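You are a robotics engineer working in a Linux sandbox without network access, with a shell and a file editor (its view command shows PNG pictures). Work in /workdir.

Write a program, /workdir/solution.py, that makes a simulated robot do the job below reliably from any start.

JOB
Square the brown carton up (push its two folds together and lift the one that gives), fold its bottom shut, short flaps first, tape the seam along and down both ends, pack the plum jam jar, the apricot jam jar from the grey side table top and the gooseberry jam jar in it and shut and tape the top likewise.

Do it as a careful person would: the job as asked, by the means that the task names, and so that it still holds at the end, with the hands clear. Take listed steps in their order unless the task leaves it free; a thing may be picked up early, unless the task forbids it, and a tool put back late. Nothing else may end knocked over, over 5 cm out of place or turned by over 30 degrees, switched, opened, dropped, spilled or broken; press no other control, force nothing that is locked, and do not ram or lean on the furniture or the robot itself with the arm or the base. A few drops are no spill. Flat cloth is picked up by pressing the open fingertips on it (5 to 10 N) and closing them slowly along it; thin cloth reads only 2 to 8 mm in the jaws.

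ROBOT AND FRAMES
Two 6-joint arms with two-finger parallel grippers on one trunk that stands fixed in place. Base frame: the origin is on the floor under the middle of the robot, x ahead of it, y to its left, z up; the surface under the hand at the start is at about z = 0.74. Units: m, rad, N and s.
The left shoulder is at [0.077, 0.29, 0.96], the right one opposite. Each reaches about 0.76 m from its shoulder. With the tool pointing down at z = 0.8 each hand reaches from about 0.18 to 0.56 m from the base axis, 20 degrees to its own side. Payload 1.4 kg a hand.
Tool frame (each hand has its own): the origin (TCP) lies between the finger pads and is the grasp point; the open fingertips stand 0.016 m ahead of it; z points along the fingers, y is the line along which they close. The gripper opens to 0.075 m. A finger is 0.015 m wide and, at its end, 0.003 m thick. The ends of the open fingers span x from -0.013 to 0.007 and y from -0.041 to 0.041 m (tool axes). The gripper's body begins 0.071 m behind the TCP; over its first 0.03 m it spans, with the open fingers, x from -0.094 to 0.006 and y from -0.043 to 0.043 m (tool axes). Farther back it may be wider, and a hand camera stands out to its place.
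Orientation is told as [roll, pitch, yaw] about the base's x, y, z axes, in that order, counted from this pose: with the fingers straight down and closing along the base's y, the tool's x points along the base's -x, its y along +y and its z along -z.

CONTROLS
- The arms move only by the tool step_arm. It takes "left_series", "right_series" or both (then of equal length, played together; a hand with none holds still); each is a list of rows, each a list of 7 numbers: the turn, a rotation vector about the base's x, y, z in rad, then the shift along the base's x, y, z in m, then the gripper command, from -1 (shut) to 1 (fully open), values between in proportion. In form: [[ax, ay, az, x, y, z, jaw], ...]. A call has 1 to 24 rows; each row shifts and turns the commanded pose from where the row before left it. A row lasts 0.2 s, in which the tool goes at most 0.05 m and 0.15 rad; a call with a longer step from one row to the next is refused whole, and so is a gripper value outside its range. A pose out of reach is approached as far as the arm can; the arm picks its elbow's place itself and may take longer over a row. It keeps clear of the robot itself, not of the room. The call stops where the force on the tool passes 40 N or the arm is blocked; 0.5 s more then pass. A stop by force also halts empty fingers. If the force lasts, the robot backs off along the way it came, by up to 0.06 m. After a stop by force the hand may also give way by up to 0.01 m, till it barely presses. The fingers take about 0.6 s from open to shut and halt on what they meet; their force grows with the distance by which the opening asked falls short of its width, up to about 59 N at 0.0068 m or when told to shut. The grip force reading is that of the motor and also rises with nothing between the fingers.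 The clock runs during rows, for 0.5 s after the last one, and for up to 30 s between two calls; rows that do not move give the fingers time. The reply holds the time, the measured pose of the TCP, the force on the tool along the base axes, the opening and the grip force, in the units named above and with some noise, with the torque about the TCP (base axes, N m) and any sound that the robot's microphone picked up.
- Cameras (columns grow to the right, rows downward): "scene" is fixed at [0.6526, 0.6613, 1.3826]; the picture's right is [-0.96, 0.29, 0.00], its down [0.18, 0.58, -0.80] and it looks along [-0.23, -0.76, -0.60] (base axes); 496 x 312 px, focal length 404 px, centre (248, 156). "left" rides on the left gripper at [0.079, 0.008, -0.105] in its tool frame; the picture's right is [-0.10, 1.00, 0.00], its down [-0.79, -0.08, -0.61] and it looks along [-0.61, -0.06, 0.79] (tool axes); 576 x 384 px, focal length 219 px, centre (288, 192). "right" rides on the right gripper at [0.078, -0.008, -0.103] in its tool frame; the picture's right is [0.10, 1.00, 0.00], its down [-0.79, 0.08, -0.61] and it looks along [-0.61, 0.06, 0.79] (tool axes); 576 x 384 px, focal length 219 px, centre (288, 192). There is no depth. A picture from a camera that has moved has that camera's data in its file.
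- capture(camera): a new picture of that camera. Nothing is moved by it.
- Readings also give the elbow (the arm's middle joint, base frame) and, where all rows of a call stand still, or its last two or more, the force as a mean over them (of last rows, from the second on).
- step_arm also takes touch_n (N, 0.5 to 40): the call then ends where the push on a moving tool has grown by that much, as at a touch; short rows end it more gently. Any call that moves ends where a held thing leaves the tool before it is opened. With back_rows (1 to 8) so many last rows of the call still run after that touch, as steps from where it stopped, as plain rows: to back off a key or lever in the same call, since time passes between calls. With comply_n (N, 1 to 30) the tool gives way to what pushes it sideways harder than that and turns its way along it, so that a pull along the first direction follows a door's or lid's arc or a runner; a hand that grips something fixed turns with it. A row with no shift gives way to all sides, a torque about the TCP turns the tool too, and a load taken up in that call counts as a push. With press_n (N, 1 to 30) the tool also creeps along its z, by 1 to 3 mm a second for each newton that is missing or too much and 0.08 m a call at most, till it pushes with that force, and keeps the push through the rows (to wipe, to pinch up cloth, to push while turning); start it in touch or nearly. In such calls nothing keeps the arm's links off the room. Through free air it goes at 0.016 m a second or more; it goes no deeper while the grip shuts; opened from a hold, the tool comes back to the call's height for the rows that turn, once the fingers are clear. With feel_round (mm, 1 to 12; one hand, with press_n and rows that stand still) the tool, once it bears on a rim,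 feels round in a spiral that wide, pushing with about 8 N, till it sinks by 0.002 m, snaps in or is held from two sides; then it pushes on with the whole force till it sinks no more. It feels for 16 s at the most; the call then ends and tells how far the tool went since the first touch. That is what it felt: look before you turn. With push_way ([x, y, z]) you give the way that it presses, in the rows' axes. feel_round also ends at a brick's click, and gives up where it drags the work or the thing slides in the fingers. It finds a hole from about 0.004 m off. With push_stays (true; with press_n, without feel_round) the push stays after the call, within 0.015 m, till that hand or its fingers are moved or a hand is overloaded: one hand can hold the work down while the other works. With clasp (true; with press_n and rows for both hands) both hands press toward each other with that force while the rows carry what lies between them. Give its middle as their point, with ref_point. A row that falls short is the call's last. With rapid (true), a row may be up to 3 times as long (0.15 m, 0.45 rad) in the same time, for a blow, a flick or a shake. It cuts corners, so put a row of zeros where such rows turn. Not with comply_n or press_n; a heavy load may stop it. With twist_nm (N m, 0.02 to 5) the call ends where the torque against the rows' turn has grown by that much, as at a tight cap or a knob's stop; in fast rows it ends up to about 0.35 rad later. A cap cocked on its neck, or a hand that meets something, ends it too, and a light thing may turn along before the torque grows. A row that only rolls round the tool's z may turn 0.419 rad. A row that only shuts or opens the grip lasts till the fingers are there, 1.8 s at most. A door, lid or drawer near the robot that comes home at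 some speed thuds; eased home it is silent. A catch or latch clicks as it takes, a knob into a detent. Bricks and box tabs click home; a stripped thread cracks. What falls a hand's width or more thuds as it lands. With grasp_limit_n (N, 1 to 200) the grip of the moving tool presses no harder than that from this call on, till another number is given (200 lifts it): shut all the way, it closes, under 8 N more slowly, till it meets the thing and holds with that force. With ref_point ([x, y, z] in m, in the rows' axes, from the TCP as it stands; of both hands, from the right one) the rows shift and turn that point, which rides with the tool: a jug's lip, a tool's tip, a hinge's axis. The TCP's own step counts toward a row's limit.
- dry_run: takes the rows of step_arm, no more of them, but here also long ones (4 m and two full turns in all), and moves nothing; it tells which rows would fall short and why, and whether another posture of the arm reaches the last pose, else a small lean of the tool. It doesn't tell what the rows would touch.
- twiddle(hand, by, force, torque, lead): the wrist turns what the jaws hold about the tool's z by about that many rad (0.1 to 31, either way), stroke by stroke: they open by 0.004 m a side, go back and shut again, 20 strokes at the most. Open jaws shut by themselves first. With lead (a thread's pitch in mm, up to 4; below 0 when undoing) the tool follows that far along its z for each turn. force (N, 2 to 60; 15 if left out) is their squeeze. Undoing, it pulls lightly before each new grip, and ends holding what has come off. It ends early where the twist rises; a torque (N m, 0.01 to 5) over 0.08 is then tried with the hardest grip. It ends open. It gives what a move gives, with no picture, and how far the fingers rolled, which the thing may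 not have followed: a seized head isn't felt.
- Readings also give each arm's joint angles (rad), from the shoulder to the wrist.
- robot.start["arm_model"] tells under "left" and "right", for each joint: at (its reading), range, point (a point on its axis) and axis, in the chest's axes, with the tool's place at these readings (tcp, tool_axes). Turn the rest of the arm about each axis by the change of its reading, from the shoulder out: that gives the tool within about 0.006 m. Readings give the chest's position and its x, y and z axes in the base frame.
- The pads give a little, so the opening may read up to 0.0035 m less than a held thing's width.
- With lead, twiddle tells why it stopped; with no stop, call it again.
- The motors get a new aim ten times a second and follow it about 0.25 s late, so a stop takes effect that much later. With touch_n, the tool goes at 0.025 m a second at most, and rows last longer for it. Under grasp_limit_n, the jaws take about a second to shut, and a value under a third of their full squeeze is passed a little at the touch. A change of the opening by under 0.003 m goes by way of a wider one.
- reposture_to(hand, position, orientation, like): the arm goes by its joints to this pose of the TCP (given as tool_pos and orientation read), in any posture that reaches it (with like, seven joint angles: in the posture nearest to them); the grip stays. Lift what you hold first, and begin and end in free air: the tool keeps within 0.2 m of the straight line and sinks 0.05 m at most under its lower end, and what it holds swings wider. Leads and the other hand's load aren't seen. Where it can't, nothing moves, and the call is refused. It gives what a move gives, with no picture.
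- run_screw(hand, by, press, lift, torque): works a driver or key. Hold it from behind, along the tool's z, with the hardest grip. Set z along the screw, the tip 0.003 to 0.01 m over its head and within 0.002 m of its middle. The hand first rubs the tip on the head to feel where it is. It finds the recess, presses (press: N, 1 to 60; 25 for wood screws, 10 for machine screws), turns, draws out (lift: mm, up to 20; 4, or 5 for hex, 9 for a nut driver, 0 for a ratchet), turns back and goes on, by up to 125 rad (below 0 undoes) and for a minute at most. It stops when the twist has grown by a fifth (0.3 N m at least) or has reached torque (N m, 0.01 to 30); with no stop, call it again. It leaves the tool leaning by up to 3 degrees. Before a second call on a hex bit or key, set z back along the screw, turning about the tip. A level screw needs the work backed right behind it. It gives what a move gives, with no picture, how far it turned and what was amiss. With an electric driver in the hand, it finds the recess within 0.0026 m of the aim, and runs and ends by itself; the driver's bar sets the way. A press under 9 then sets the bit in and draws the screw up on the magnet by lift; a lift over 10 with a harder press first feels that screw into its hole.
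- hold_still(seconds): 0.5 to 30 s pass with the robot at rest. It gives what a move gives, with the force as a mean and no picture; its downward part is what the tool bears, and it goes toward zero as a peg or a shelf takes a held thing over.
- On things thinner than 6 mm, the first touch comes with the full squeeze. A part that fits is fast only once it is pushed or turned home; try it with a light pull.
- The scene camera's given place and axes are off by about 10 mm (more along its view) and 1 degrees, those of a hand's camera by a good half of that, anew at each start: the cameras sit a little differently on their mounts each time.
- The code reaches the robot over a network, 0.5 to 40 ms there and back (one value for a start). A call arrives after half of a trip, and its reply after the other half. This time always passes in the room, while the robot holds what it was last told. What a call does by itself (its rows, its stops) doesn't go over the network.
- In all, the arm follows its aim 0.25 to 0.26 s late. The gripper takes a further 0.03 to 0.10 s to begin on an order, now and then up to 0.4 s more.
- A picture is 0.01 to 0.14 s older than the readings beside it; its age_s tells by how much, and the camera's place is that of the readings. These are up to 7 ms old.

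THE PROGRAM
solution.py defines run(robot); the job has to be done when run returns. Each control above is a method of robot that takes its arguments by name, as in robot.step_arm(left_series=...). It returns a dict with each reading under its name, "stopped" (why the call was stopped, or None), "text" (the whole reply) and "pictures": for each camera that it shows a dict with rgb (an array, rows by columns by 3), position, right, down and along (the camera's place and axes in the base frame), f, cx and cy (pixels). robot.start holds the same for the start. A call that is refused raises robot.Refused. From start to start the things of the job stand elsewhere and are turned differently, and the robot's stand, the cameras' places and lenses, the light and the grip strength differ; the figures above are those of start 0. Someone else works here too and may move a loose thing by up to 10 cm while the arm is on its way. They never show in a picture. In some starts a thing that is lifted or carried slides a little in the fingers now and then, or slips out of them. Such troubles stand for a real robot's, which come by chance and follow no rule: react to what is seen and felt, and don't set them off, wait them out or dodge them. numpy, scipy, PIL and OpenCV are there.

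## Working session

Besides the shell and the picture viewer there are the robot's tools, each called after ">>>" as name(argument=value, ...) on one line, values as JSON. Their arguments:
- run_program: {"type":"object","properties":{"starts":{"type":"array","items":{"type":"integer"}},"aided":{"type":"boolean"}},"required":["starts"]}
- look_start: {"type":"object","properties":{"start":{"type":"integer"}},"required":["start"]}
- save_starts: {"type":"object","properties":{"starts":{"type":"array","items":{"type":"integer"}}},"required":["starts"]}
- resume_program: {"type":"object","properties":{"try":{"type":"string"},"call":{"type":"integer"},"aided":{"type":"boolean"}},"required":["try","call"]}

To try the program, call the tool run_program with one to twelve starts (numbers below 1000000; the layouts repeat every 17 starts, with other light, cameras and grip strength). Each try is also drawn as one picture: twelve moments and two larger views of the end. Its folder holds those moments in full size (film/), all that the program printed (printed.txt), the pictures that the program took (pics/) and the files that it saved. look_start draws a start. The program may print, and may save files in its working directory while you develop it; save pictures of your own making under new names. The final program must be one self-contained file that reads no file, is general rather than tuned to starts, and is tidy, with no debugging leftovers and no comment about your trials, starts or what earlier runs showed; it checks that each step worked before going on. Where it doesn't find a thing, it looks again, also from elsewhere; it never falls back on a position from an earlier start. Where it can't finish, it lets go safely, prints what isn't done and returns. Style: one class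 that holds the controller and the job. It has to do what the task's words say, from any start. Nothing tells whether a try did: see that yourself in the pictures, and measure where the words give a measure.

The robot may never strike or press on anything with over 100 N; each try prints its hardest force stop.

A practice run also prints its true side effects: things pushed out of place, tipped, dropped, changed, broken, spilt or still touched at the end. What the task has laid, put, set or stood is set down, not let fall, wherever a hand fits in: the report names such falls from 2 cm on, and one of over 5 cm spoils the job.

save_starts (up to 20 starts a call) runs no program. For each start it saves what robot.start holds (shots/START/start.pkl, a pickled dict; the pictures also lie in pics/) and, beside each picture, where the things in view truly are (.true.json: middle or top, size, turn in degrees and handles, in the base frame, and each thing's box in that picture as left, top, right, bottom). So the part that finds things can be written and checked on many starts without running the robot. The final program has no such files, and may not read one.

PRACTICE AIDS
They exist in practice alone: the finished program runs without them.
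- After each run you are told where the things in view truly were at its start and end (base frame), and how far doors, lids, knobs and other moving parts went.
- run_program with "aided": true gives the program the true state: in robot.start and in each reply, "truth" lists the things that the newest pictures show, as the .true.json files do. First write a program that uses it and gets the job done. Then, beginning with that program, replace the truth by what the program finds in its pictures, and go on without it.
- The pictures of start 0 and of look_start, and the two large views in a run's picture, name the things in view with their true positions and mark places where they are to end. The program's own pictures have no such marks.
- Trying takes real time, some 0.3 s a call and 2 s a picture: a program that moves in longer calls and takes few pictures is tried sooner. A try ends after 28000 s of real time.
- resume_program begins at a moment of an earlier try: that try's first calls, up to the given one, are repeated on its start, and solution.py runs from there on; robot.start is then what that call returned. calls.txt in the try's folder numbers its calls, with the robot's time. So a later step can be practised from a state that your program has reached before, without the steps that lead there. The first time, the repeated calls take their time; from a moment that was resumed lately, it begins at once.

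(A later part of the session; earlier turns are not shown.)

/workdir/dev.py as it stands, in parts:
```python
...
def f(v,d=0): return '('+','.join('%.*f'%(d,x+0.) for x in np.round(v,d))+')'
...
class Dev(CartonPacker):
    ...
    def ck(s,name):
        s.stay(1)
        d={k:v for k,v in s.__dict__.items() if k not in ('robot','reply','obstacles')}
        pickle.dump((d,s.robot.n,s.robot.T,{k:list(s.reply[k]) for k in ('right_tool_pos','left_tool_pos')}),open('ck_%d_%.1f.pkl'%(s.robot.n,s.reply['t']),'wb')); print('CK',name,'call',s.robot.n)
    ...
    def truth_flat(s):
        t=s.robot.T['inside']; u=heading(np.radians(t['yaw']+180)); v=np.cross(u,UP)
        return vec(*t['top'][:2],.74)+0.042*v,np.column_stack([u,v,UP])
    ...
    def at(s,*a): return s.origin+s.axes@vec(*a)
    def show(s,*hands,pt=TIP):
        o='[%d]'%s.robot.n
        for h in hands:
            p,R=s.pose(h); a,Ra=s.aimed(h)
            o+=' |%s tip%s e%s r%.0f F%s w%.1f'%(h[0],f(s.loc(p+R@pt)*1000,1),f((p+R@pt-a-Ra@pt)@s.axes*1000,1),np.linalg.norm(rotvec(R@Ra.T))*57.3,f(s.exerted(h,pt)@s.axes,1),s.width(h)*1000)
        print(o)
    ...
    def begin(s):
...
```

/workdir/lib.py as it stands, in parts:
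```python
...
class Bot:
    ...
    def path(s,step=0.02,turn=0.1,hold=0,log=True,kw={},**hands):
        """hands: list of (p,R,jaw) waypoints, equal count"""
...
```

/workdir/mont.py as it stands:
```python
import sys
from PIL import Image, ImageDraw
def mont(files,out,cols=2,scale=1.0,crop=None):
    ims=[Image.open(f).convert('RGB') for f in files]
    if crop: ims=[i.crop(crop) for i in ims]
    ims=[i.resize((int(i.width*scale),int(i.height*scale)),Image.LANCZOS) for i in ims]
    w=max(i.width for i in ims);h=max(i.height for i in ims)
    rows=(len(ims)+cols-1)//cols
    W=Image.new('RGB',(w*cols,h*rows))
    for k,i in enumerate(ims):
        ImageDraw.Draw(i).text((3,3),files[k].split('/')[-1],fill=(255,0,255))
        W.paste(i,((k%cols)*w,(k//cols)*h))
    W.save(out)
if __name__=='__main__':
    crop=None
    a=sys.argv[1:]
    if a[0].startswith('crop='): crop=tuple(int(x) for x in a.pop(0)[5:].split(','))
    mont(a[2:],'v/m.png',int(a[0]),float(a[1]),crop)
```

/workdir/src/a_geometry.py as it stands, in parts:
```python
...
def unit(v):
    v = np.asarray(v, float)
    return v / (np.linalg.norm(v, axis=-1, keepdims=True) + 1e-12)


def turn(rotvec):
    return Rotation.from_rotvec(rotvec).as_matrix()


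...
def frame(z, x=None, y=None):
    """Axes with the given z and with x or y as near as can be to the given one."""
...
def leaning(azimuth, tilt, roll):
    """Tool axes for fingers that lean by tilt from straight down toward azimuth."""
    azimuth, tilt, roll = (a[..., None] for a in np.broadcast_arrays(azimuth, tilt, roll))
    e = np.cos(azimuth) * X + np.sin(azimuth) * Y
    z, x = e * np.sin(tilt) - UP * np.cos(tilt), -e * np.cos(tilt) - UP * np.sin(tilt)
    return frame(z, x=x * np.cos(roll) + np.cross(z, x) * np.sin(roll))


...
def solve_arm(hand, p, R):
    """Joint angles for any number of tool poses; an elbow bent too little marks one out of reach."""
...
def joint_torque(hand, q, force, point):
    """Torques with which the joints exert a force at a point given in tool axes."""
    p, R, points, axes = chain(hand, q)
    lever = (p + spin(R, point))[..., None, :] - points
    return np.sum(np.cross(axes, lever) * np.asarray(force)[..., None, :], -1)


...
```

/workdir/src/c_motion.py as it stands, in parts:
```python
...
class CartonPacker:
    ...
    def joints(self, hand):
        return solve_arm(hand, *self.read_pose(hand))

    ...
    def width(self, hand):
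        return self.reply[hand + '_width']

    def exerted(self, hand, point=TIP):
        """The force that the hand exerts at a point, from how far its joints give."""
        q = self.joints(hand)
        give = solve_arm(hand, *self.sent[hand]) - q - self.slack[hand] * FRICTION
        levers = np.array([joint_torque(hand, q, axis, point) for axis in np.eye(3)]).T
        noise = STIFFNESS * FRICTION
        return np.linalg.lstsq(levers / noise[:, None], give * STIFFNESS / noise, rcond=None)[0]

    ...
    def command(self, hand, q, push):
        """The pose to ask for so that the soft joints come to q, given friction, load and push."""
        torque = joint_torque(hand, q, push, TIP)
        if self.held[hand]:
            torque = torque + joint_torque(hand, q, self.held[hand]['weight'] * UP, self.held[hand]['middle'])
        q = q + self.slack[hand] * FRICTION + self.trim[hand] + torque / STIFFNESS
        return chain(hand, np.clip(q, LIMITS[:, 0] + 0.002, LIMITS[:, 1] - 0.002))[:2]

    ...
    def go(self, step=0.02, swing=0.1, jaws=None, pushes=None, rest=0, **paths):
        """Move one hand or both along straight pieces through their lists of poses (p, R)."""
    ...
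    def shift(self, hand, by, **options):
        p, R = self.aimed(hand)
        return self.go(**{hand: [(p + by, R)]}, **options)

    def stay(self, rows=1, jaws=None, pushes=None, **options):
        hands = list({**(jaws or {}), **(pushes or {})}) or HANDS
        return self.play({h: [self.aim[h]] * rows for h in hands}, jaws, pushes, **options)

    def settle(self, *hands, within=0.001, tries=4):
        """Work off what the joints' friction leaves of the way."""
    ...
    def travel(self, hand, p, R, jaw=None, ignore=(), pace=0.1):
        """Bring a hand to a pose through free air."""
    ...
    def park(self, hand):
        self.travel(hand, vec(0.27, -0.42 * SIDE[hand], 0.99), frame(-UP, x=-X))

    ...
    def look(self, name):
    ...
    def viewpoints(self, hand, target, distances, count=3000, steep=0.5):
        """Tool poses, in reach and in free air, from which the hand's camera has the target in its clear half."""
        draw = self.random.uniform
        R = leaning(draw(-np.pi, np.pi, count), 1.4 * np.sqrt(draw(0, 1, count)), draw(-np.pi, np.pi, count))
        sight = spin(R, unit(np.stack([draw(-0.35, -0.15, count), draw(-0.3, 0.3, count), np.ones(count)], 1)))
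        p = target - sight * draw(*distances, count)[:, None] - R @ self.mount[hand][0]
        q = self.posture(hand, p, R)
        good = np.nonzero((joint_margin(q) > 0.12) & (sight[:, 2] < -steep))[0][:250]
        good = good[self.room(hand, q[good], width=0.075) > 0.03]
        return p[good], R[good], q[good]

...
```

View /workdir/v/m.png

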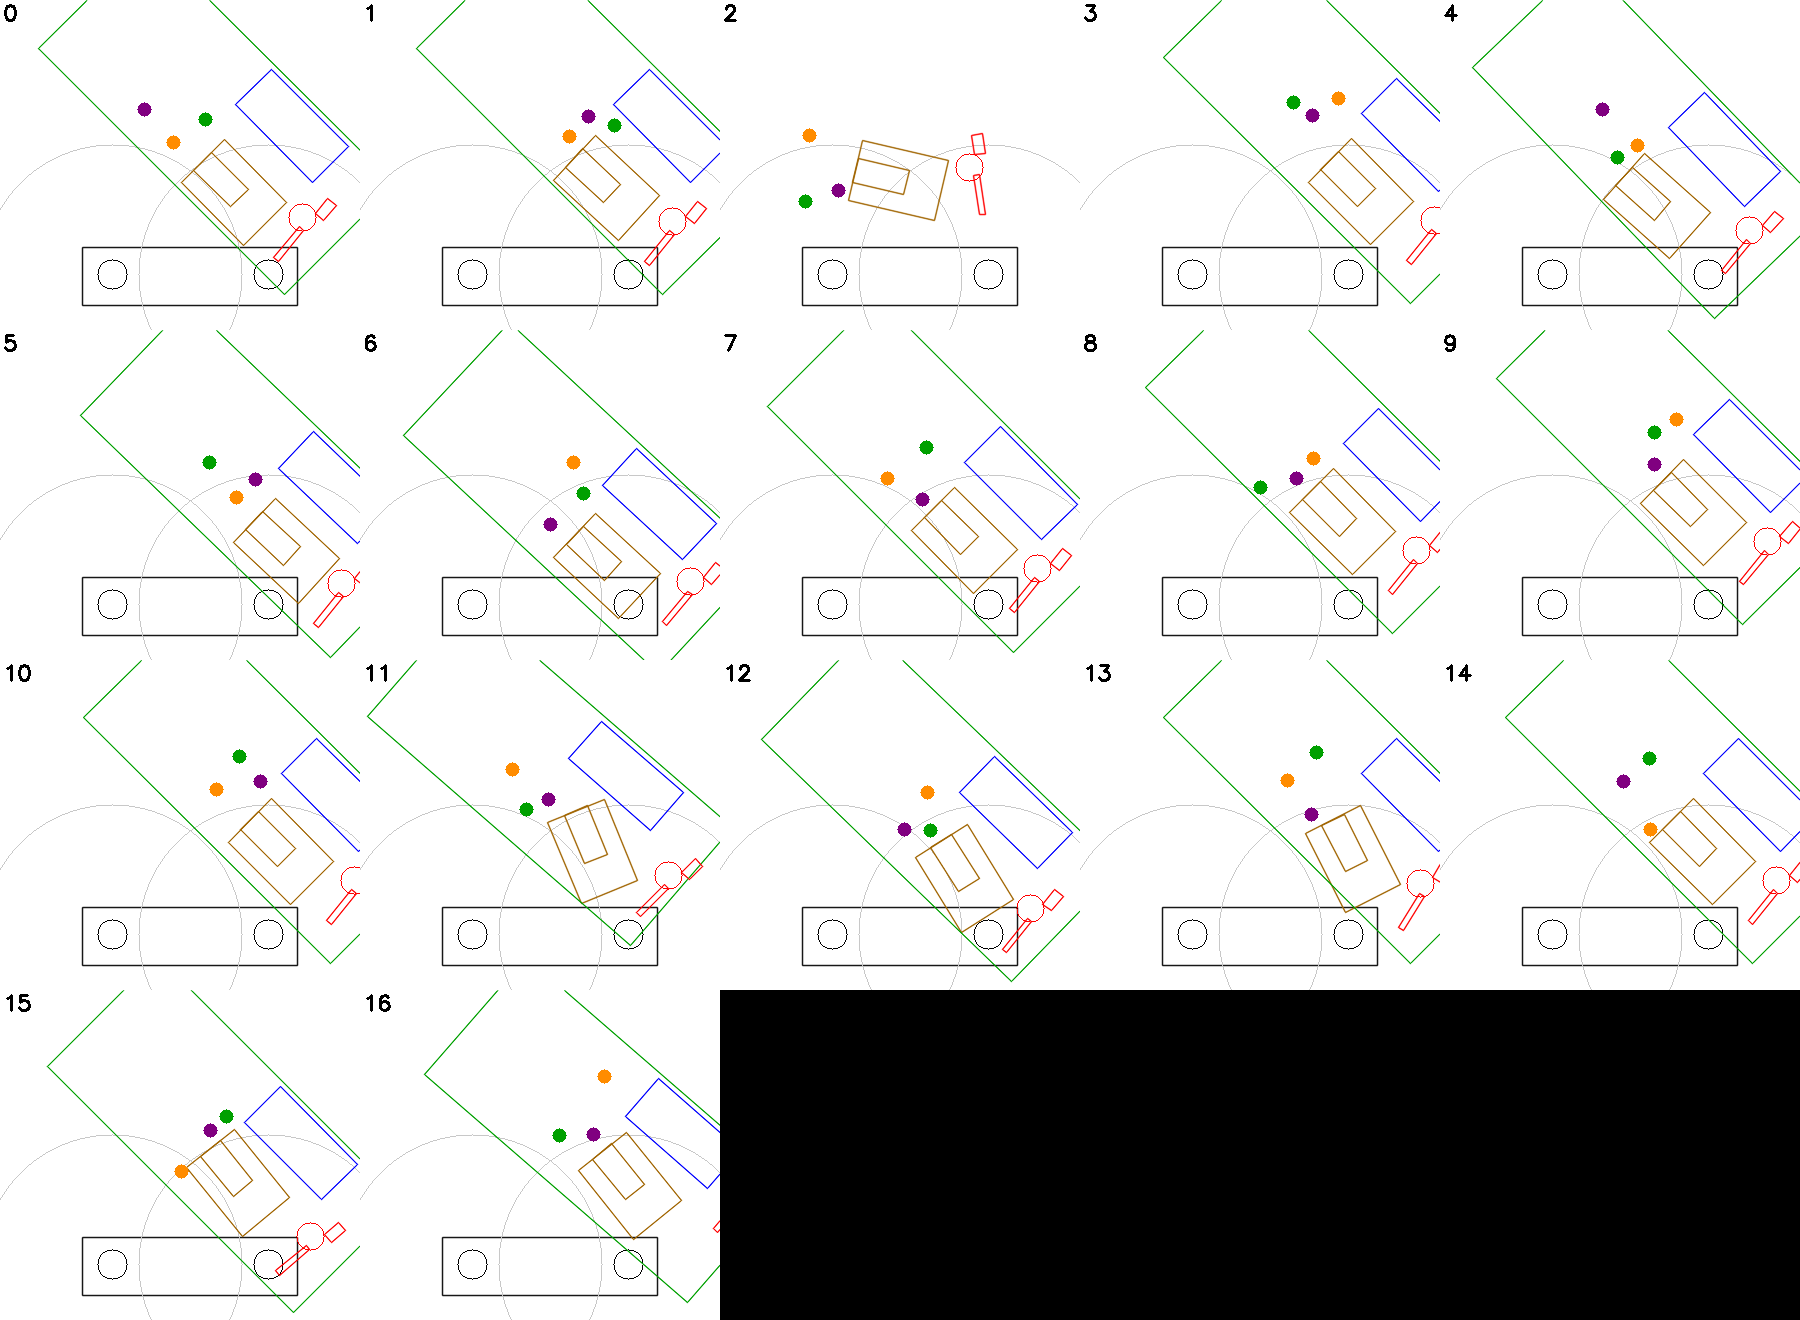

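```bash
cd /workdir; cat >> dev.py <<'EOF'
    def truth_gun(s):
        t=s.robot.T['red tape gun']; return vec(*t['centre']),turn(UP*np.radians(t['yaw']))
    def gunstate(s):
        t=s.robot.T['red tape gun']; print('     gun',f(np.array(t['centre'])*1000),t['yaw'],t['tilt'],t.get('handles'),'' if 'red tape gun' in s.robot.seen else 'old')
    def give(s,h):
        return (solve_arm(h,*s.sent[h])-s.joints(h))
EOF
cat > solution.py <<'EOF'
import sys; sys.path.insert(0,'/workdir')
from dev import *
def run(robot):
    s=Dev(robot); h='right'; s.begin(); s.ck('cal')
    c,G=s.truth_gun(); print(c,[k for k in s.robot.T if 'leaf' in k]); o,a=s.truth_flat(); c=c+(s.origin-o)
    g=c+G@vec(-0.055,-0.018,0.0); R=frame(-UP,x=-G[:,0])
    s.travel(h,g+0.07*UP,R,jaw=0.5); s.look(h); s.go(right=[(g-0.005*UP,R)],step=0.012); s.settle(h)
    s.stay(6,jaws={h:-1}); print('w',s.width(h),s.reply[h+'_grip_force'],f(s.give(h)*1000)); s.look(h)
    s.shift(h,0.06*UP,step=0.008); s.look(h); s.look('scene'); s.gunstate(); print('w',s.width(h),f(s.give(h)*1000),s.reply[h+'_ft_force'],s.reply[h+'_wrist_torque'])
    s.robot.hold_still(seconds=5); s.look('scene'); s.gunstate()
    s.ck('lifted')
    R2=frame(-UP,x=Y); s.go(right=[(g+0.055*UP,R2)]); s.look('scene'); s.gunstate(); s.go(right=[(g-0.004*UP,R2)],step=0.008)
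    s.stay(4,jaws={h:0.5}); s.shift(h,0.08*UP); s.look(h); s.look('scene'); s.gunstate(); s.ck('turned')
EOF
```

```text
(no output)
```

>>> run_program(starts=[2], aided=true)

```text
start 2: the program ran to its end; ended at 149 s after 84 calls; force stops 0; side effects: none; picture: runs/024_start2/film.png
truly, at the start (base frame, m): plum jam jar middle [0.383, 0.275, 0.771], turned 109.0 degrees; brown carton inside top [0.395, 0.121, 0.813], turned -103.0 degrees; apricot jam jar middle [0.593, 0.385, 0.771], turned 123.0 degrees; gooseberry jam jar middle [0.34, 0.402, 0.771], turned 23.0 degrees; brown carton back bottom flap middle [0.323, -0.006, 0.751], turned to 0.0 degrees (shut 90.0, open 0.0); brown carton right bottom flap middle [0.32, -0.036, 0.744], turned to -0.0 degrees (shut 90.0, open 0.0); brown carton back wall middle [0.404, -0.025, 0.751], turned to 178.0 degrees (shut 90.0, open 0.0); brown carton right wall middle [0.398, -0.055, 0.744], turned to 2.0 degrees (shut 90.0, open 0.0); brown carton front bottom flap middle [0.355, 0.13, 0.742], turned to 0.0 degrees (shut 90.0, open 0.0); brown carton left bottom flap middle [0.365, 0.158, 0.748], turned to 0.0 degrees (shut 90.0, open 0.0); brown carton back top flap middle [0.486, -0.044, 0.751], turned to 0.0 degrees (shut 90.0, open 0.0); brown carton right top flap middle [0.475, -0.073, 0.744], turned to -0.0 degrees (shut 90.0, open 0.0); brown carton left wall middle [0.443, 0.14, 0.748], turned to 2.0 degrees (shut 90.0, open 0.0); brown carton front top flap middle [0.518, 0.092, 0.742], turned to 0.0 degrees (shut 90.0, open 0.0); brown carton left top flap middle [0.521, 0.122, 0.748], turned to 0.0 degrees (shut 90.0, open 0.0); red tape gun middle [0.439, -0.239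, 0.769], turned 8.0 degrees
truly, at the end (base frame, m): brown carton inside top [0.395, 0.121, 0.813], turned -103.0 degrees; apricot jam jar middle [0.593, 0.385, 0.771], turned 123.0 degrees; gooseberry jam jar middle [0.34, 0.402, 0.771], turned 23.0 degrees; red tape gun middle [0.41, -0.337, 0.769], turned -90.0 degrees; brown carton right wall middle [0.398, -0.055, 0.744], turned to 2.0 degrees (shut 90.0, open 0.0); brown carton back top flap middle [0.486, -0.044, 0.751], turned to 0.0 degrees (shut 90.0, open 0.0); brown carton back wall middle [0.404, -0.025, 0.751], turned to 178.0 degrees (shut 90.0, open 0.0); brown carton right bottom flap middle [0.32, -0.036, 0.744], turned to -0.0 degrees (shut 90.0, open 0.0); brown carton back bottom flap middle [0.323, -0.006, 0.751], turned to 0.0 degrees (shut 90.0, open 0.0); dish cloth middle [0.07, 0.719, 0.915], its own corners [[0.038, 0.695, 0.901], [0.091, 0.643, 0.903], [0.173, 0.76, 0.901], [-0.041, 0.786, 0.901]], 39% lying open; brown carton left bottom flap middle [0.365, 0.158, 0.748], turned to 0.0 degrees (shut 90.0, open 0.0); brown carton front bottom flap middle [0.355, 0.13, 0.742], turned to 0.0 degrees (shut 90.0, open 0.0); brown carton front top flap middle [0.518, 0.092, 0.742], turned to 0.0 degrees (shut 90.0, open 0.0); brown carton left wall middle [0.443, 0.14, 0.748], turned to 2.0 degrees (shut 90.0, open 0.0); brown carton left top flap middle [0.521, 0.122, 0.748], turned to 0.0 degrees (shut 90.0, open 0.0)
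truly, parts that move: brown carton back bottom flap turns from 90 (shut) to 0 (open) degrees: 0 at the start, 0 to 0 on the way, 0 at the end; brown carton right bottom flap turns from 90 (shut) to 0 (open) degrees: -0 at the start, -0 to -0 on the way, -0 at the end; brown carton back wall turns from 90 (shut) to 0 (open) degrees: 178 at the start, 178 to 178 on the way, 178 at the end; brown carton right wall turns from 90 (shut) to 0 (open) degrees: 2 at the start, 2 to 2 on the way, 2 at the end; brown carton front bottom flap turns from 90 (shut) to 0 (open) degrees: 0 at the start, 0 to 0 on the way, 0 at the end; brown carton left bottom flap turns from 90 (shut) to 0 (open) degrees: 0 at the start, 0 to 0 on the way, 0 at the end; brown carton back top flap turns from 90 (shut) to 0 (open) degrees: 0 at the start, 0 to 0 on the way, 0 at the end; brown carton right top flap turns from 90 (shut) to 0 (open) degrees: -0 at the start, -0 to -0 on the way, -0 at the end
calib (133,120,110,103,86,107,79,52,134,132,118,100,117,95,64,94) time 136 19 shift (-4.5,-8.5,0.0) (0,0,-28)
left (28,-16,12,-18,34,-13,4,-4,5,8,1,9,1,2,7,6,-2,-3,1,-4,-7,-2,3)
right (-26,-16,13,63,3,-43,1,-7,6,-3,-3,-9,1,0,12,11,2,3,-3,2,-6,-2,-5)
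CK cal call 57
[ 0.439 -0.239  0.769] ['carton leaflet']
w 0.0222 51.2 (-2,53,12,-70,37,10)
     gun (445,-244,807) 9.0 3 [[0.356, -0.276, 0.811]] 
w 0.0218 (1,-28,-19,-6,11,5) [-0.1, 0.7, -5.0] [-0.03, 0.3, 0.03]
     gun (446,-244,807) 9.0 3 [[0.356, -0.276, 0.812]] 
CK lifted call 75
     gun (407,-335,817) -88.0 4 [[0.387, -0.242, 0.812]] 
     gun (410,-337,769) -90.0 0 [[0.393, -0.243, 0.769]] 
CK turned call 84
```

```bash
cd /workdir; ls runs/024_start2/pics | grep png | tail -9; python3 mont.py 3 0.9 $(ls runs/024_start2/pics/*.png | tail -9 | sed -n '1p;2p;3p;4p;6p;7p')
```

```text
068_left.png
076_right.png
085_right.png
089_right.png
090_scene.png
092_scene.png
095_scene.png
100_right.png
101_scene.png
```

View /workdir/v/m.png

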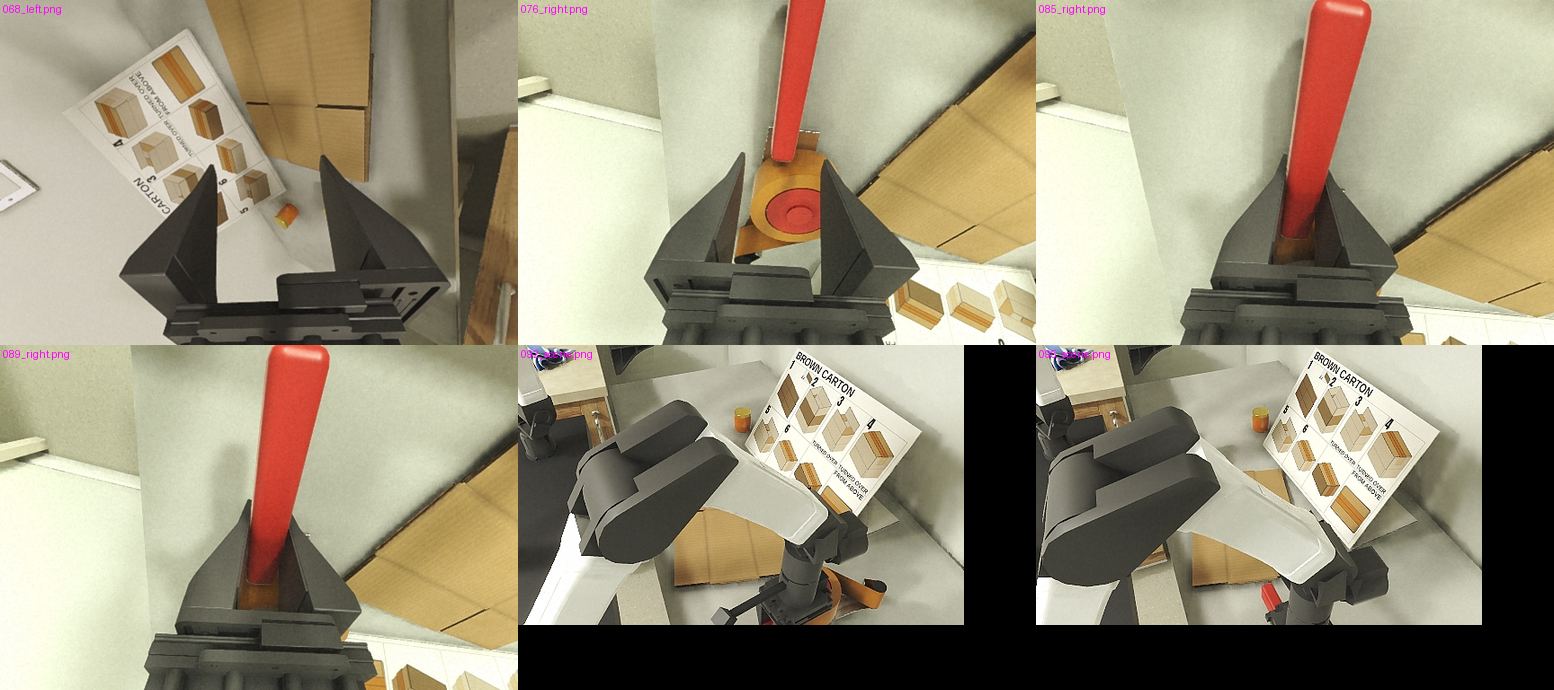

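```bash
cd /workdir; cat > solution.py <<'EOF'
import sys; sys.path.insert(0,'/workdir')
from dev import *
ROLLER=vec(0.142,-0.05,0)
def run(robot):
    s=Dev(robot); h='right'; u,v=s.axes[:,0],s.axes[:,1]
    p,R=s.pose(h); G=turn(UP*(-np.pi/2-0.028)); c=vec(0.4065,-0.3375,0.769)
    view=s.look(h); t=s.robot.T['red tape gun']; c=vec(*t['centre']); c=c+turn(-0.028*UP)@(c-vec(.436,.112,.769))-(c-vec(.436,.112,.769))+vec(-0.0045,-0.0085,0)
    print('tcp in gun',f((p-c)@G*1000))
    grip=vec(-0.042,-0.018,-0.006); R=frame(-UP,x=G[:,0]); g=c+G@grip
    s.travel(h,g+0.08*UP,R,jaw=0.5); s.look(h); s.go(right=[(g,R)],step=0.012); s.settle(h); print(f(s.give(h)*1000))
    s.stay(6,jaws={h:-1}); print('w',s.width(h),f(s.give(h)*1000)); s.look(h); s.gunstate()
    A=R.T@G; roller=A@(ROLLER-grip)
    s.held[h]={'weight':4.0,'middle':A@(vec(0.03,-0.005,0)-grip),'balls':np.array([[*(A@(vec(x,y,0)-grip)),r] for x,y,r in ((0.035,0.007,0.06),(0.135,-0.045,0.03),(-0.14,-0.018,0.02),(-0.1,-0.018,0.02))])}
    del s.obstacles['gun']
    s.shift(h,0.08*UP,step=0.008); s.look(h); s.gunstate(); print('give',f(s.give(h)*1000),'err',f((s.joints(h)-s.aim[h])*1000))
    def pose(at,alpha,d=u):
        e=np.cross(d,UP); Xg=-(np.cos(alpha)*d+np.sin(alpha)*UP); R=frame(-e,x=Xg)@A.T
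        return at-R@roller,R
    Rl=leaning(-0.6,0.5,0); s.travel('left',s.at(0.05,-0.02,0.04)-Rl@TIP,Rl,jaw=1); s.shift('left',-0.028*UP,step=0.006); s.stay(3,pushes={'left':-8*UP})
    al=1.4; top=0.013+0.012
    s.travel(h,*pose(s.at(-0.21,0.0,top+0.03),al)); s.settle(h); s.look('scene'); s.look('left'); s.gunstate(); s.ck('upright')
    def rep(): s.show(h,pt=roller); print('      give',f(s.give(h)*1000),s.reply[h+'_ft_force'])
    rep()
    for z in (0.01,0.0,-0.004,-0.008):
        s.go(right=[pose(s.at(-0.21,0,top+z),al)],step=0.005); rep()
    for x in (-0.2,-0.18,-0.15,-0.12):
        s.go(right=[pose(s.at(x,0,top-0.008),al)],step=0.006); rep()
    s.look('scene'); s.look('left'); s.look('right'); s.gunstate(); s.ck('rolled')
    for z in (0.01,0.03,0.06):
        s.go(right=[pose(s.at(-0.12+z,0,top+z),al)],step=0.006); rep()
    s.look('scene'); s.look('left'); s.look('right'); s.gunstate()
EOF
```

```text
(no output)
```

>>> resume_program(try="024_start2", call=84, aided=true)

```text
start 2: the program ran to its end; ended at 205 s after 52 calls; force stops 0; side effects: jam carton left is still touched; jam tape gun is still touched; picture: runs/025_start2/film.png
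truly, at the start (base frame, m): plum jam jar middle [0.383, 0.275, 0.771], turned 109.0 degrees; brown carton inside top [0.395, 0.121, 0.813], turned -103.0 degrees; apricot jam jar middle [0.593, 0.385, 0.771], turned 123.0 degrees; gooseberry jam jar middle [0.34, 0.402, 0.771], turned 23.0 degrees; brown carton back bottom flap middle [0.323, -0.006, 0.751], turned to 0.0 degrees (shut 90.0, open 0.0); brown carton right bottom flap middle [0.32, -0.036, 0.744], turned to -0.0 degrees (shut 90.0, open 0.0); brown carton back wall middle [0.404, -0.025, 0.751], turned to 178.0 degrees (shut 90.0, open 0.0); brown carton right wall middle [0.398, -0.055, 0.744], turned to 2.0 degrees (shut 90.0, open 0.0); brown carton front bottom flap middle [0.355, 0.13, 0.742], turned to 0.0 degrees (shut 90.0, open 0.0); brown carton left bottom flap middle [0.365, 0.158, 0.748], turned to 0.0 degrees (shut 90.0, open 0.0); brown carton back top flap middle [0.486, -0.044, 0.751], turned to 0.0 degrees (shut 90.0, open 0.0); brown carton right top flap middle [0.475, -0.073, 0.744], turned to -0.0 degrees (shut 90.0, open 0.0); brown carton left wall middle [0.443, 0.14, 0.748], turned to 2.0 degrees (shut 90.0, open 0.0); brown carton front top flap middle [0.518, 0.092, 0.742], turned to 0.0 degrees (shut 90.0, open 0.0); brown carton left top flap middle [0.521, 0.122, 0.748], turned to 0.0 degrees (shut 90.0, open 0.0); red tape gun middle [0.439, -0.239, 0.769], turned 8.0 degrees
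truly, at the end (base frame, m): brown carton middle [0.437, 0.111, 0.742], turned -103.0 degrees; plum jam jar middle [0.383, 0.275, 0.771], turned 109.0 degrees; brown carton inside top [0.395, 0.12, 0.813], turned -103.0 degrees; apricot jam jar middle [0.593, 0.385, 0.771], turned 123.0 degrees; gooseberry jam jar middle [0.34, 0.402, 0.771], turned 23.0 degrees; brown carton left wall middle [0.443, 0.14, 0.748], turned to 2.0 degrees (shut 90.0, open 0.0); brown carton left bottom flap middle [0.366, 0.158, 0.748], turned to 0.0 degrees (shut 90.0, open 0.0); red tape gun middle [0.418, 0.03, 0.972], turned -100.0 degrees; brown carton front bottom flap middle [0.355, 0.13, 0.742], turned to 0.1 degrees (shut 90.0, open 0.0); brown carton left top flap middle [0.521, 0.122, 0.748], turned to 0.0 degrees (shut 90.0, open 0.0); brown carton front top flap middle [0.518, 0.091, 0.742], turned to -0.0 degrees (shut 90.0, open 0.0); brown carton back wall middle [0.405, -0.026, 0.75], turned to 178.0 degrees (shut 90.0, open 0.0); brown carton back bottom flap middle [0.323, -0.007, 0.75], turned to 0.0 degrees (shut 90.0, open 0.0); brown carton back top flap middle [0.486, -0.045, 0.751], turned to 0.0 degrees (shut 90.0, open 0.0); brown carton right wall middle [0.398, -0.055, 0.744], turned to 2.0 degrees (shut 90.0, open 0.0); brown carton right bottom flap middle [0.32, -0.037, 0.744], turned to -0.0 degrees (shut 90.0, open 0.0)
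truly, parts that move: brown carton back bottom flap turns from 90 (shut) to 0 (open) degrees: 0 at the start, 0 to 0 on the way, 0 at the end; brown carton right bottom flap turns from 90 (shut) to 0 (open) degrees: -0 at the start, -0 to -0 on the way, -0 at the end; brown carton back wall turns from 90 (shut) to 0 (open) degrees: 178 at the start, 178 to 178 on the way, 178 at the end; brown carton right wall turns from 90 (shut) to 0 (open) degrees: 2 at the start, 2 to 2 on the way, 2 at the end; brown carton front bottom flap turns from 90 (shut) to 0 (open) degrees: 0 at the start, 0 to 0.1 on the way, 0.1 at the end; brown carton left bottom flap turns from 90 (shut) to 0 (open) degrees: 0 at the start, 0 to 0 on the way, 0 at the end; brown carton back top flap turns from 90 (shut) to 0 (open) degrees: 0 at the start, 0 to 0 on the way, 0 at the end; brown carton right top flap turns from 90 (shut) to 0 (open) degrees: -0 at the start, -0 to -0 on the way, -0 at the end
tcp in gun (-64,-13,74)
(3,3,8,-8,3,2)
w 0.0218 (4,3,6,-5,4,6)
     gun (410,-337,769) -90.0 0 [[0.392, -0.243, 0.769]] 
     gun (409,-336,848) -90.0 0 [[0.391, -0.243, 0.848]] 
give (2,-24,-12,-1,44,6) err (3,3,-2,4,5,1)
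     gun (382,-115,943) -103.0 90 [[0.39, -0.083, 1.032]] 
CK upright call 114
[114] |r tip(-209.6,1.3,56.9) e(0.4,1.3,1.8) r0 F(-0.8,-1.2,4.6) w21.8
      give (-1,-7,-8,-51,-4,-17) [-0.3, -0.7, -3.6]
[115] |r tip(-210.6,1.5,35.8) e(-0.6,1.5,0.8) r0 F(-0.8,-1.6,4.5) w21.8
      give (1,-10,-10,-42,1,-14) [-0.6, 0.5, -2.5]
[116] |r tip(-210.7,1.1,25.9) e(-0.6,1.1,0.9) r0 F(-0.7,-1.2,4.0) w21.8
      give (0,-10,-10,-39,-1,-13) [0.5, 0.1, -3.1]
[117] |r tip(-206.6,2.6,25.5) e(3.4,2.6,4.5) r1 F(-0.6,-1.0,2.7) w21.8
      give (0,-4,-10,-24,1,-12) [-1.1, -1.2, -0.1]
[118] |r tip(-202.0,4.4,25.0) e(8.0,4.4,8.0) r2 F(-0.6,-1.1,1.7) w21.8
      give (1,-1,-7,-10,1,-12) [-0.9, -0.8, -0.6]
[119] |r tip(-193.2,5.2,25.2) e(6.8,5.2,8.2) r2 F(-0.2,-1.3,1.0) w21.8
      give (7,-4,-13,7,6,-2) [0.5, -1.2, -1.4]
[120] |r tip(-173.7,3.7,25.4) e(6.3,3.7,8.4) r2 F(-0.3,-0.7,1.6) w21.8
      give (5,0,-12,-7,0,-6) [-1.2, -1.3, -2.0]
[121] |r tip(-143.0,3.7,24.9) e(7.0,3.7,7.9) r2 F(-0.8,-1.3,2.9) w21.8
      give (7,0,-14,-12,7,-10) [-0.6, -3.3, -1.3]
[122] |r tip(-112.3,4.0,25.7) e(7.7,4.0,8.7) r2 F(-0.9,-1.5,3.3) w21.8
      give (8,-1,-9,-19,3,-14) [-1.3, -2.0, -4.8]
     gun (406,-26,911) -99.0 91 [[0.411, 0.004, 1.002]] 
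CK rolled call 128
[129] |r tip(-110.7,2.6,34.7) e(-0.6,2.6,-0.3) r0 F(-0.9,-1.9,4.2) w21.8
      give (9,-28,-21,-20,11,-6) [0.2, 1.5, -8.8]
[130] |r tip(-89.9,1.8,54.8) e(0.2,1.7,-0.2) r0 F(-0.9,-1.4,3.9) w21.8
      give (7,-21,-26,-15,12,-6) [-0.9, -4.0, -6.5]
[131] |r tip(-58.0,2.4,85.9) e(2.0,2.4,0.9) r1 F(-0.7,-1.4,2.7) w21.8
      give (6,-15,-29,2,13,1) [-1.8, -2.4, -3.9]
     gun (418,30,972) -100.0 90 [[0.425, 0.062, 1.062]]
```

```bash
cd /workdir; ls runs/025_start2/pics | grep png | tr '\n' ' '; python3 mont.py 3 0.9 $(ls runs/025_start2/pics/*.png | tail -6)
```

```text
106_right.png 111_right.png 120_right.png 123_right.png 135_scene.png 137_left.png 148_scene.png 150_left.png 152_right.png 157_scene.png 159_left.png 161_right.png 
```

View /workdir/v/m.png

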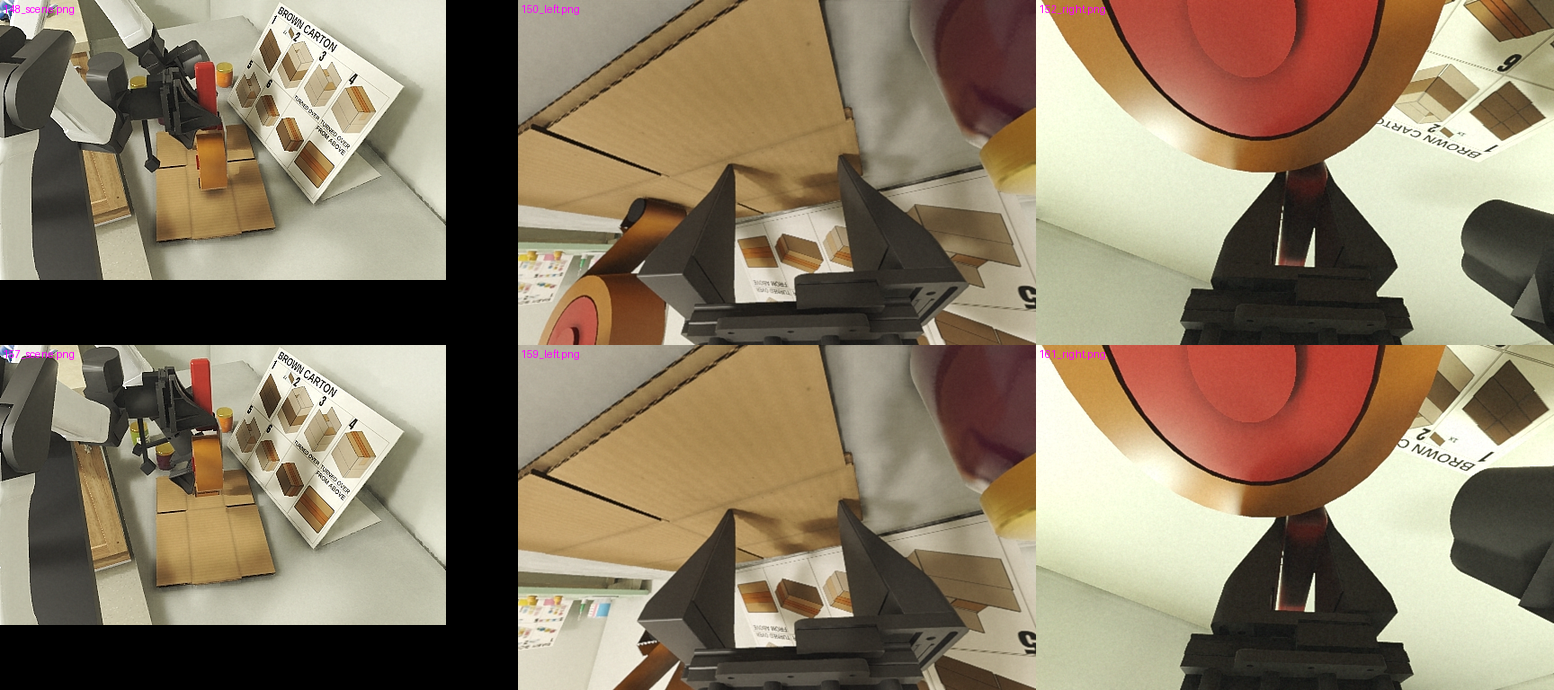

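```bash
cd /workdir; python3 - <<'EOF'
s=open('src/c_motion.py').read()
s=s.replace("""        torque = joint_torque(hand, q, push, TIP)
        if self.held[hand]:
            torque = torque + joint_torque(hand, q, self.held[hand]['weight'] * UP, self.held[hand]['middle'])
""","""        torque = joint_torque(hand, q, push, self.working_point(hand)) + self.load_torque(hand, q)
""")
s=s.replace("""    def exerted(self, hand, point=TIP):
        \"\"\"The force that the hand exerts at a point, from how far its joints give.\"\"\"
        q = self.joints(hand)
        give = solve_arm(hand, *self.sent[hand]) - q - self.slack[hand] * FRICTION
""","""    def working_point(self, hand):
        return (self.held[hand] or {}).get('point', TIP)

    def load_torque(self, hand, q):
        held = self.held[hand]
        return joint_torque(hand, q, held['weight'] * UP, held['middle']) if held else np.zeros(6)

    def exerted(self, hand, point=None):
        \"\"\"The force that the hand exerts at a point, from how far its joints give.\"\"\"
        q, point = self.joints(hand), self.working_point(hand) if point is None else point
        give = solve_arm(hand, *self.sent[hand]) - q - self.slack[hand] * FRICTION - self.load_torque(hand, q) / STIFFNESS
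""")
open('src/c_motion.py','w').write(s)
s=open('dev.py').read()
s=s.replace("""    def show(s,*hands,pt=TIP):
        o='[%d]'%s.robot.n
        for h in hands:
""","""    def show(s,*hands,pt=None):
        o='[%d]'%s.robot.n; pt0=pt
        for h in hands:
            pt=s.working_point(h) if pt0 is None else pt0
""")
open('dev.py','w').write(s)
EOF
cat > solution.py <<'EOF'
import sys; sys.path.insert(0,'/workdir')
from dev import *
ROLLER=vec(0.142,-0.05,0)
def run(robot):
    s=Dev(robot); h='right'; u,v=s.axes[:,0],s.axes[:,1]
    grip=vec(-0.042,-0.018,-0.006); A=np.diag([1.,-1,-1]); roller=A@(ROLLER-grip); s.held[h]['point']=roller
    def pose(at,alpha,d=u):
        e=np.cross(d,UP); Xg=-(np.cos(alpha)*d+np.sin(alpha)*UP); R=frame(-e,x=Xg)@A.T
        return at-R@roller,R
    al=1.4; top=0.013+0.012
    def rep(): s.show(h); print('      give',f(s.give(h)*1000),s.reply[h+'_ft_force'])
    x=-0.22
    for F in (4,7,11):
        s.go(right=[pose(s.at(x,0,top+0.01),al),pose(s.at(x,0,top),al)],step=0.005); s.stay(4,pushes={h:-F*UP}); rep()
        for k in range(2):
            x+=0.02; s.go(right=[pose(s.at(x,0,top),al)],step=0.005); rep()
        s.stay(4,pushes={h:0*UP}); s.go(right=[pose(s.at(x+0.02,0,top+0.02),al)],step=0.005); rep(); s.look('scene'); s.gunstate()
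    s.look('left')
EOF
```

```text
(no output)
```

>>> resume_program(try="025_start2", call=114, aided=true)

```text
start 2: the program ran to its end; ended at 216 s after 23 calls; force stops 0; side effects: jam carton left is still touched; jam tape gun is still touched; picture: runs/026_start2/film.png
truly, at the start (base frame, m): plum jam jar middle [0.383, 0.275, 0.771], turned 109.0 degrees; brown carton inside top [0.395, 0.121, 0.813], turned -103.0 degrees; apricot jam jar middle [0.593, 0.385, 0.771], turned 123.0 degrees; gooseberry jam jar middle [0.34, 0.402, 0.771], turned 23.0 degrees; brown carton back bottom flap middle [0.323, -0.006, 0.751], turned to 0.0 degrees (shut 90.0, open 0.0); brown carton right bottom flap middle [0.32, -0.036, 0.744], turned to -0.0 degrees (shut 90.0, open 0.0); brown carton back wall middle [0.404, -0.025, 0.751], turned to 178.0 degrees (shut 90.0, open 0.0); brown carton right wall middle [0.398, -0.055, 0.744], turned to 2.0 degrees (shut 90.0, open 0.0); brown carton front bottom flap middle [0.355, 0.13, 0.742], turned to 0.0 degrees (shut 90.0, open 0.0); brown carton left bottom flap middle [0.365, 0.158, 0.748], turned to 0.0 degrees (shut 90.0, open 0.0); brown carton back top flap middle [0.486, -0.044, 0.751], turned to 0.0 degrees (shut 90.0, open 0.0); brown carton right top flap middle [0.475, -0.073, 0.744], turned to -0.0 degrees (shut 90.0, open 0.0); brown carton left wall middle [0.443, 0.14, 0.748], turned to 2.0 degrees (shut 90.0, open 0.0); brown carton front top flap middle [0.518, 0.092, 0.742], turned to 0.0 degrees (shut 90.0, open 0.0); brown carton left top flap middle [0.521, 0.122, 0.748], turned to 0.0 degrees (shut 90.0, open 0.0); red tape gun middle [0.439, -0.239, 0.769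], turned 8.0 degrees
truly, at the end (base frame, m): brown carton middle [0.437, 0.11, 0.742], turned -103.0 degrees; plum jam jar middle [0.383, 0.275, 0.771], turned 109.0 degrees; brown carton inside top [0.396, 0.12, 0.813], turned -103.0 degrees; apricot jam jar middle [0.593, 0.385, 0.771], turned 123.0 degrees; brown carton left wall middle [0.443, 0.14, 0.748], turned to 2.0 degrees (shut 90.0, open 0.0); brown carton left bottom flap middle [0.366, 0.158, 0.748], turned to 0.0 degrees (shut 90.0, open 0.0); red tape gun middle [0.412, 0.011, 0.931], turned -102.0 degrees; brown carton front bottom flap middle [0.355, 0.13, 0.742], turned to 0.1 degrees (shut 90.0, open 0.0); brown carton left top flap middle [0.521, 0.122, 0.748], turned to 0.0 degrees (shut 90.0, open 0.0); brown carton front top flap middle [0.518, 0.091, 0.742], turned to 0.0 degrees (shut 90.0, open 0.0); brown carton back wall middle [0.405, -0.026, 0.75], turned to 178.0 degrees (shut 90.0, open 0.0); brown carton back bottom flap middle [0.323, -0.007, 0.75], turned to 0.0 degrees (shut 90.0, open 0.0); brown carton back top flap middle [0.486, -0.045, 0.751], turned to 0.0 degrees (shut 90.0, open 0.0); brown carton right wall middle [0.398, -0.055, 0.744], turned to 2.0 degrees (shut 90.0, open 0.0); brown carton right bottom flap middle [0.32, -0.037, 0.744], turned to 0.0 degrees (shut 90.0, open 0.0); brown carton right top flap middle [0.476, -0.073, 0.744], turned to -0.0 degrees (shut 90.0, open 0.0)
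truly, parts that move: brown carton back bottom flap turns from 90 (shut) to 0 (open) degrees: 0 at the start, 0 to 0 on the way, 0 at the end; brown carton right bottom flap turns from 90 (shut) to 0 (open) degrees: -0 at the start, -0 to -0 on the way, 0 at the end; brown carton back wall turns from 90 (shut) to 0 (open) degrees: 178 at the start, 178 to 178 on the way, 178 at the end; brown carton right wall turns from 90 (shut) to 0 (open) degrees: 2 at the start, 2 to 2 on the way, 2 at the end; brown carton front bottom flap turns from 90 (shut) to 0 (open) degrees: 0 at the start, 0 to 0.1 on the way, 0.1 at the end; brown carton left bottom flap turns from 90 (shut) to 0 (open) degrees: 0 at the start, 0 to 0 on the way, 0 at the end; brown carton back top flap turns from 90 (shut) to 0 (open) degrees: 0 at the start, 0 to 0 on the way, 0 at the end; brown carton right top flap turns from 90 (shut) to 0 (open) degrees: -0 at the start, -0 to -0 on the way, -0 at the end
[116] |r tip(-224.6,-0.4,24.3) e(-4.6,-0.4,-0.7) r1 F(-0.3,-0.6,-3.0) w21.8
      give (-1,12,-1,6,8,-19) [0.5, -0.2, 1.8]
[117] |r tip(-210.2,1.0,24.1) e(-10.2,1.0,-0.9) r2 F(0.7,-1.0,-5.2) w21.8
      give (8,5,-10,33,5,6) [-1.5, -4.3, 2.7]
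[118] |r tip(-189.1,0.5,24.4) e(-9.1,0.5,-0.6) r2 F(0.8,-0.2,-6.0) w21.8
      give (5,4,-8,35,3,11) [-0.8, -2.6, 1.2]
[120] |r tip(-160.3,1.0,44.9) e(-0.3,1.0,-0.1) r0 F(-0.2,-0.7,-0.3) w21.8
      give (5,-26,-22,-19,11,-3) [1.3, 1.0, -5.8]
     gun (394,-67,931) -102.0 90 [[0.401, -0.035, 1.02]] 
[123] |r tip(-186.4,0.7,22.9) e(-6.4,0.7,-2.1) r1 F(-0.3,-1.4,-5.9) w21.8
      give (3,20,10,53,10,-16) [-0.1, 1.5, 7.9]
[124] |r tip(-176.7,-0.5,23.3) e(-16.7,-0.5,-1.7) r3 F(0.9,-0.3,-7.9) w21.8
      give (7,25,1,52,-1,11) [-0.6, -2.1, 4.7]
[125] |r tip(-158.9,0.1,23.3) e(-18.9,0.1,-1.8) r4 F(0.9,-0.7,-7.5) w21.8
      give (9,27,1,45,0,16) [-1.9, -5.0, 5.5]
[127] |r tip(-120.4,0.3,45.5) e(-0.4,0.3,0.5) r0 F(-0.3,-0.3,0.2) w21.8
      give (4,-22,-24,-25,9,-7) [0.7, 2.0, -7.2]
     gun (403,-28,931) -102.0 90 [[0.41, 0.004, 1.02]] 
[130] |r tip(-149.0,-1.0,21.7) e(-8.9,-1.0,-3.3) r2 F(-0.6,-0.7,-8.7) w21.8
      give (0,45,25,84,12,-28) [-0.9, 0.3, 8.3]
[131] |r tip(-144.8,-1.8,21.7) e(-24.8,-1.8,-3.3) r5 F(0.5,-0.4,-10.1) w21.8
      give (8,53,13,73,4,6) [-2.7, -4.9, 10.4]
[132] |r tip(-139.6,-1.7,22.1) e(-39.6,-1.7,-2.9) r8 F(1.6,-0.7,-11.8) w21.8
      give (11,53,15,55,-13,43) [-2.5, -4.9, 11.0]
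[134] |r tip(-79.9,-0.1,45.1) e(0.1,-0.1,0.0) r0 F(-0.3,-0.1,0.0) w21.8
      give (3,-18,-23,-23,5,-9) [-1.2, -2.9, -3.9]
     gun (412,11,931) -102.0 90 [[0.419, 0.043, 1.02]]
```

```bash
cd /workdir; python3 mont.py crop=150,60,350,280 3 2.4 $(ls runs/026_start2/pics/*scene.png | tail -3)
```

```text
(no output)
```

View /workdir/v/m.png

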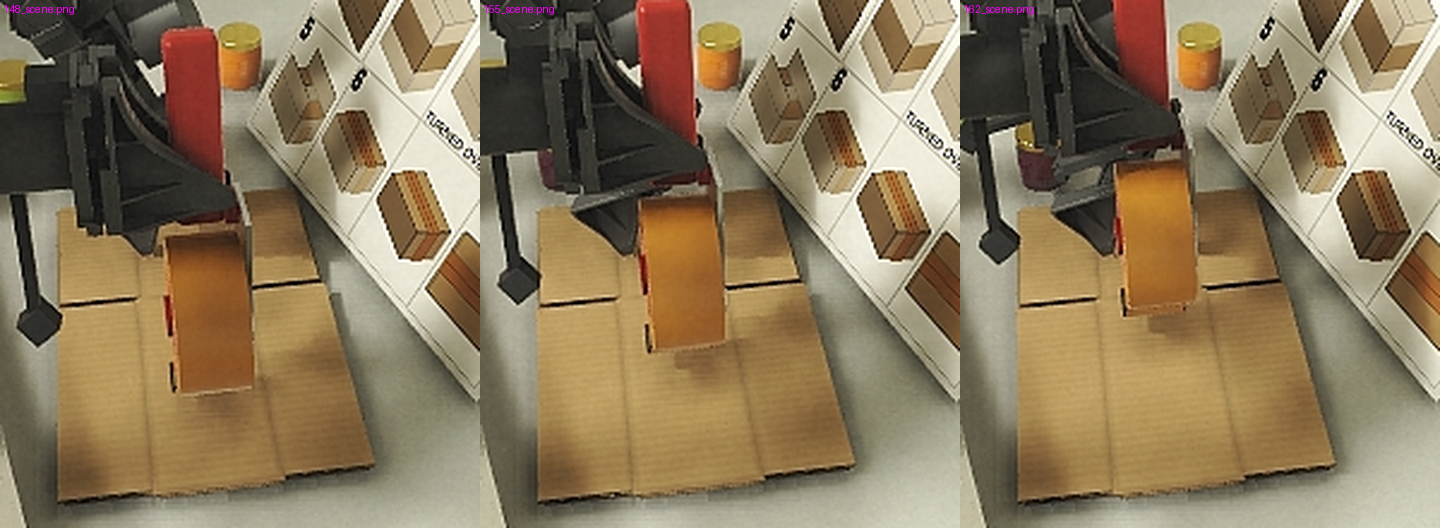

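```bash
cd /workdir; cat > solution.py <<'EOF'
import sys; sys.path.insert(0,'/workdir')
from dev import *
ROLLER=vec(0.142,-0.05,0)
def run(robot):
    s=Dev(robot); h='right'; u,v=s.axes[:,0],s.axes[:,1]
    grip=vec(-0.042,-0.018,-0.006); A=np.diag([1.,-1,-1]); roller=A@(ROLLER-grip); s.held[h]['point']=roller
    s.shift('left',0.1*UP,pushes={'left':0*UP}); s.park('left')
    R=leaning(0.6,0.5,1.0); at=vec(0.42,0.02,0.86); 
    c=[(a,t,r) for a in np.arange(-3,3,.3) for t in (0,.3,.6,.9,1.2,1.5) for r in np.arange(-3,3,.3)]; Rs=leaning(*np.array(c).T)
    def show(Gwant,sights):
        R=Gwant@A.T; s.travel(h,at-R@roller,R); s.settle(h); p,R=s.pose(h); G=R@A; nose=p+R@roller
        for want in sights:
            P,Rl,q=s.viewpoints('left',nose+G@vec(-0.01,0.01,0),(0.10,0.17),count=60000,steep=-0.2)
            cam=P+Rl@s.mount['left'][0]; d=unit(cam-nose)@G; i=(d@unit(want)).argmax(); print('from',f(d[i],2))
            s.travel('left',P[i],Rl[i]); view=s.look('left'); s.gunstate()
            pickle.dump((view,nose,G),open('nose_%d.pkl'%s.robot.n,'wb'))
        s.park('left')
    show(turn(UP*1.3),[vec(0,0,1),vec(1,0,0.6),vec(0.3,1,0.5),vec(0.3,-1,0.5)])
    s.look('scene')
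EOF
python3 - <<'EOF'
s=open('/workdir/src/c_motion.py').read()
s=s.replace("(sight[:, 2] < -steep))[0][:250]","(sight[:, 2] < -steep))[0][:count // 12]")
open('/workdir/src/c_motion.py','w').write(s)
EOF
```

```text
(no output)
```

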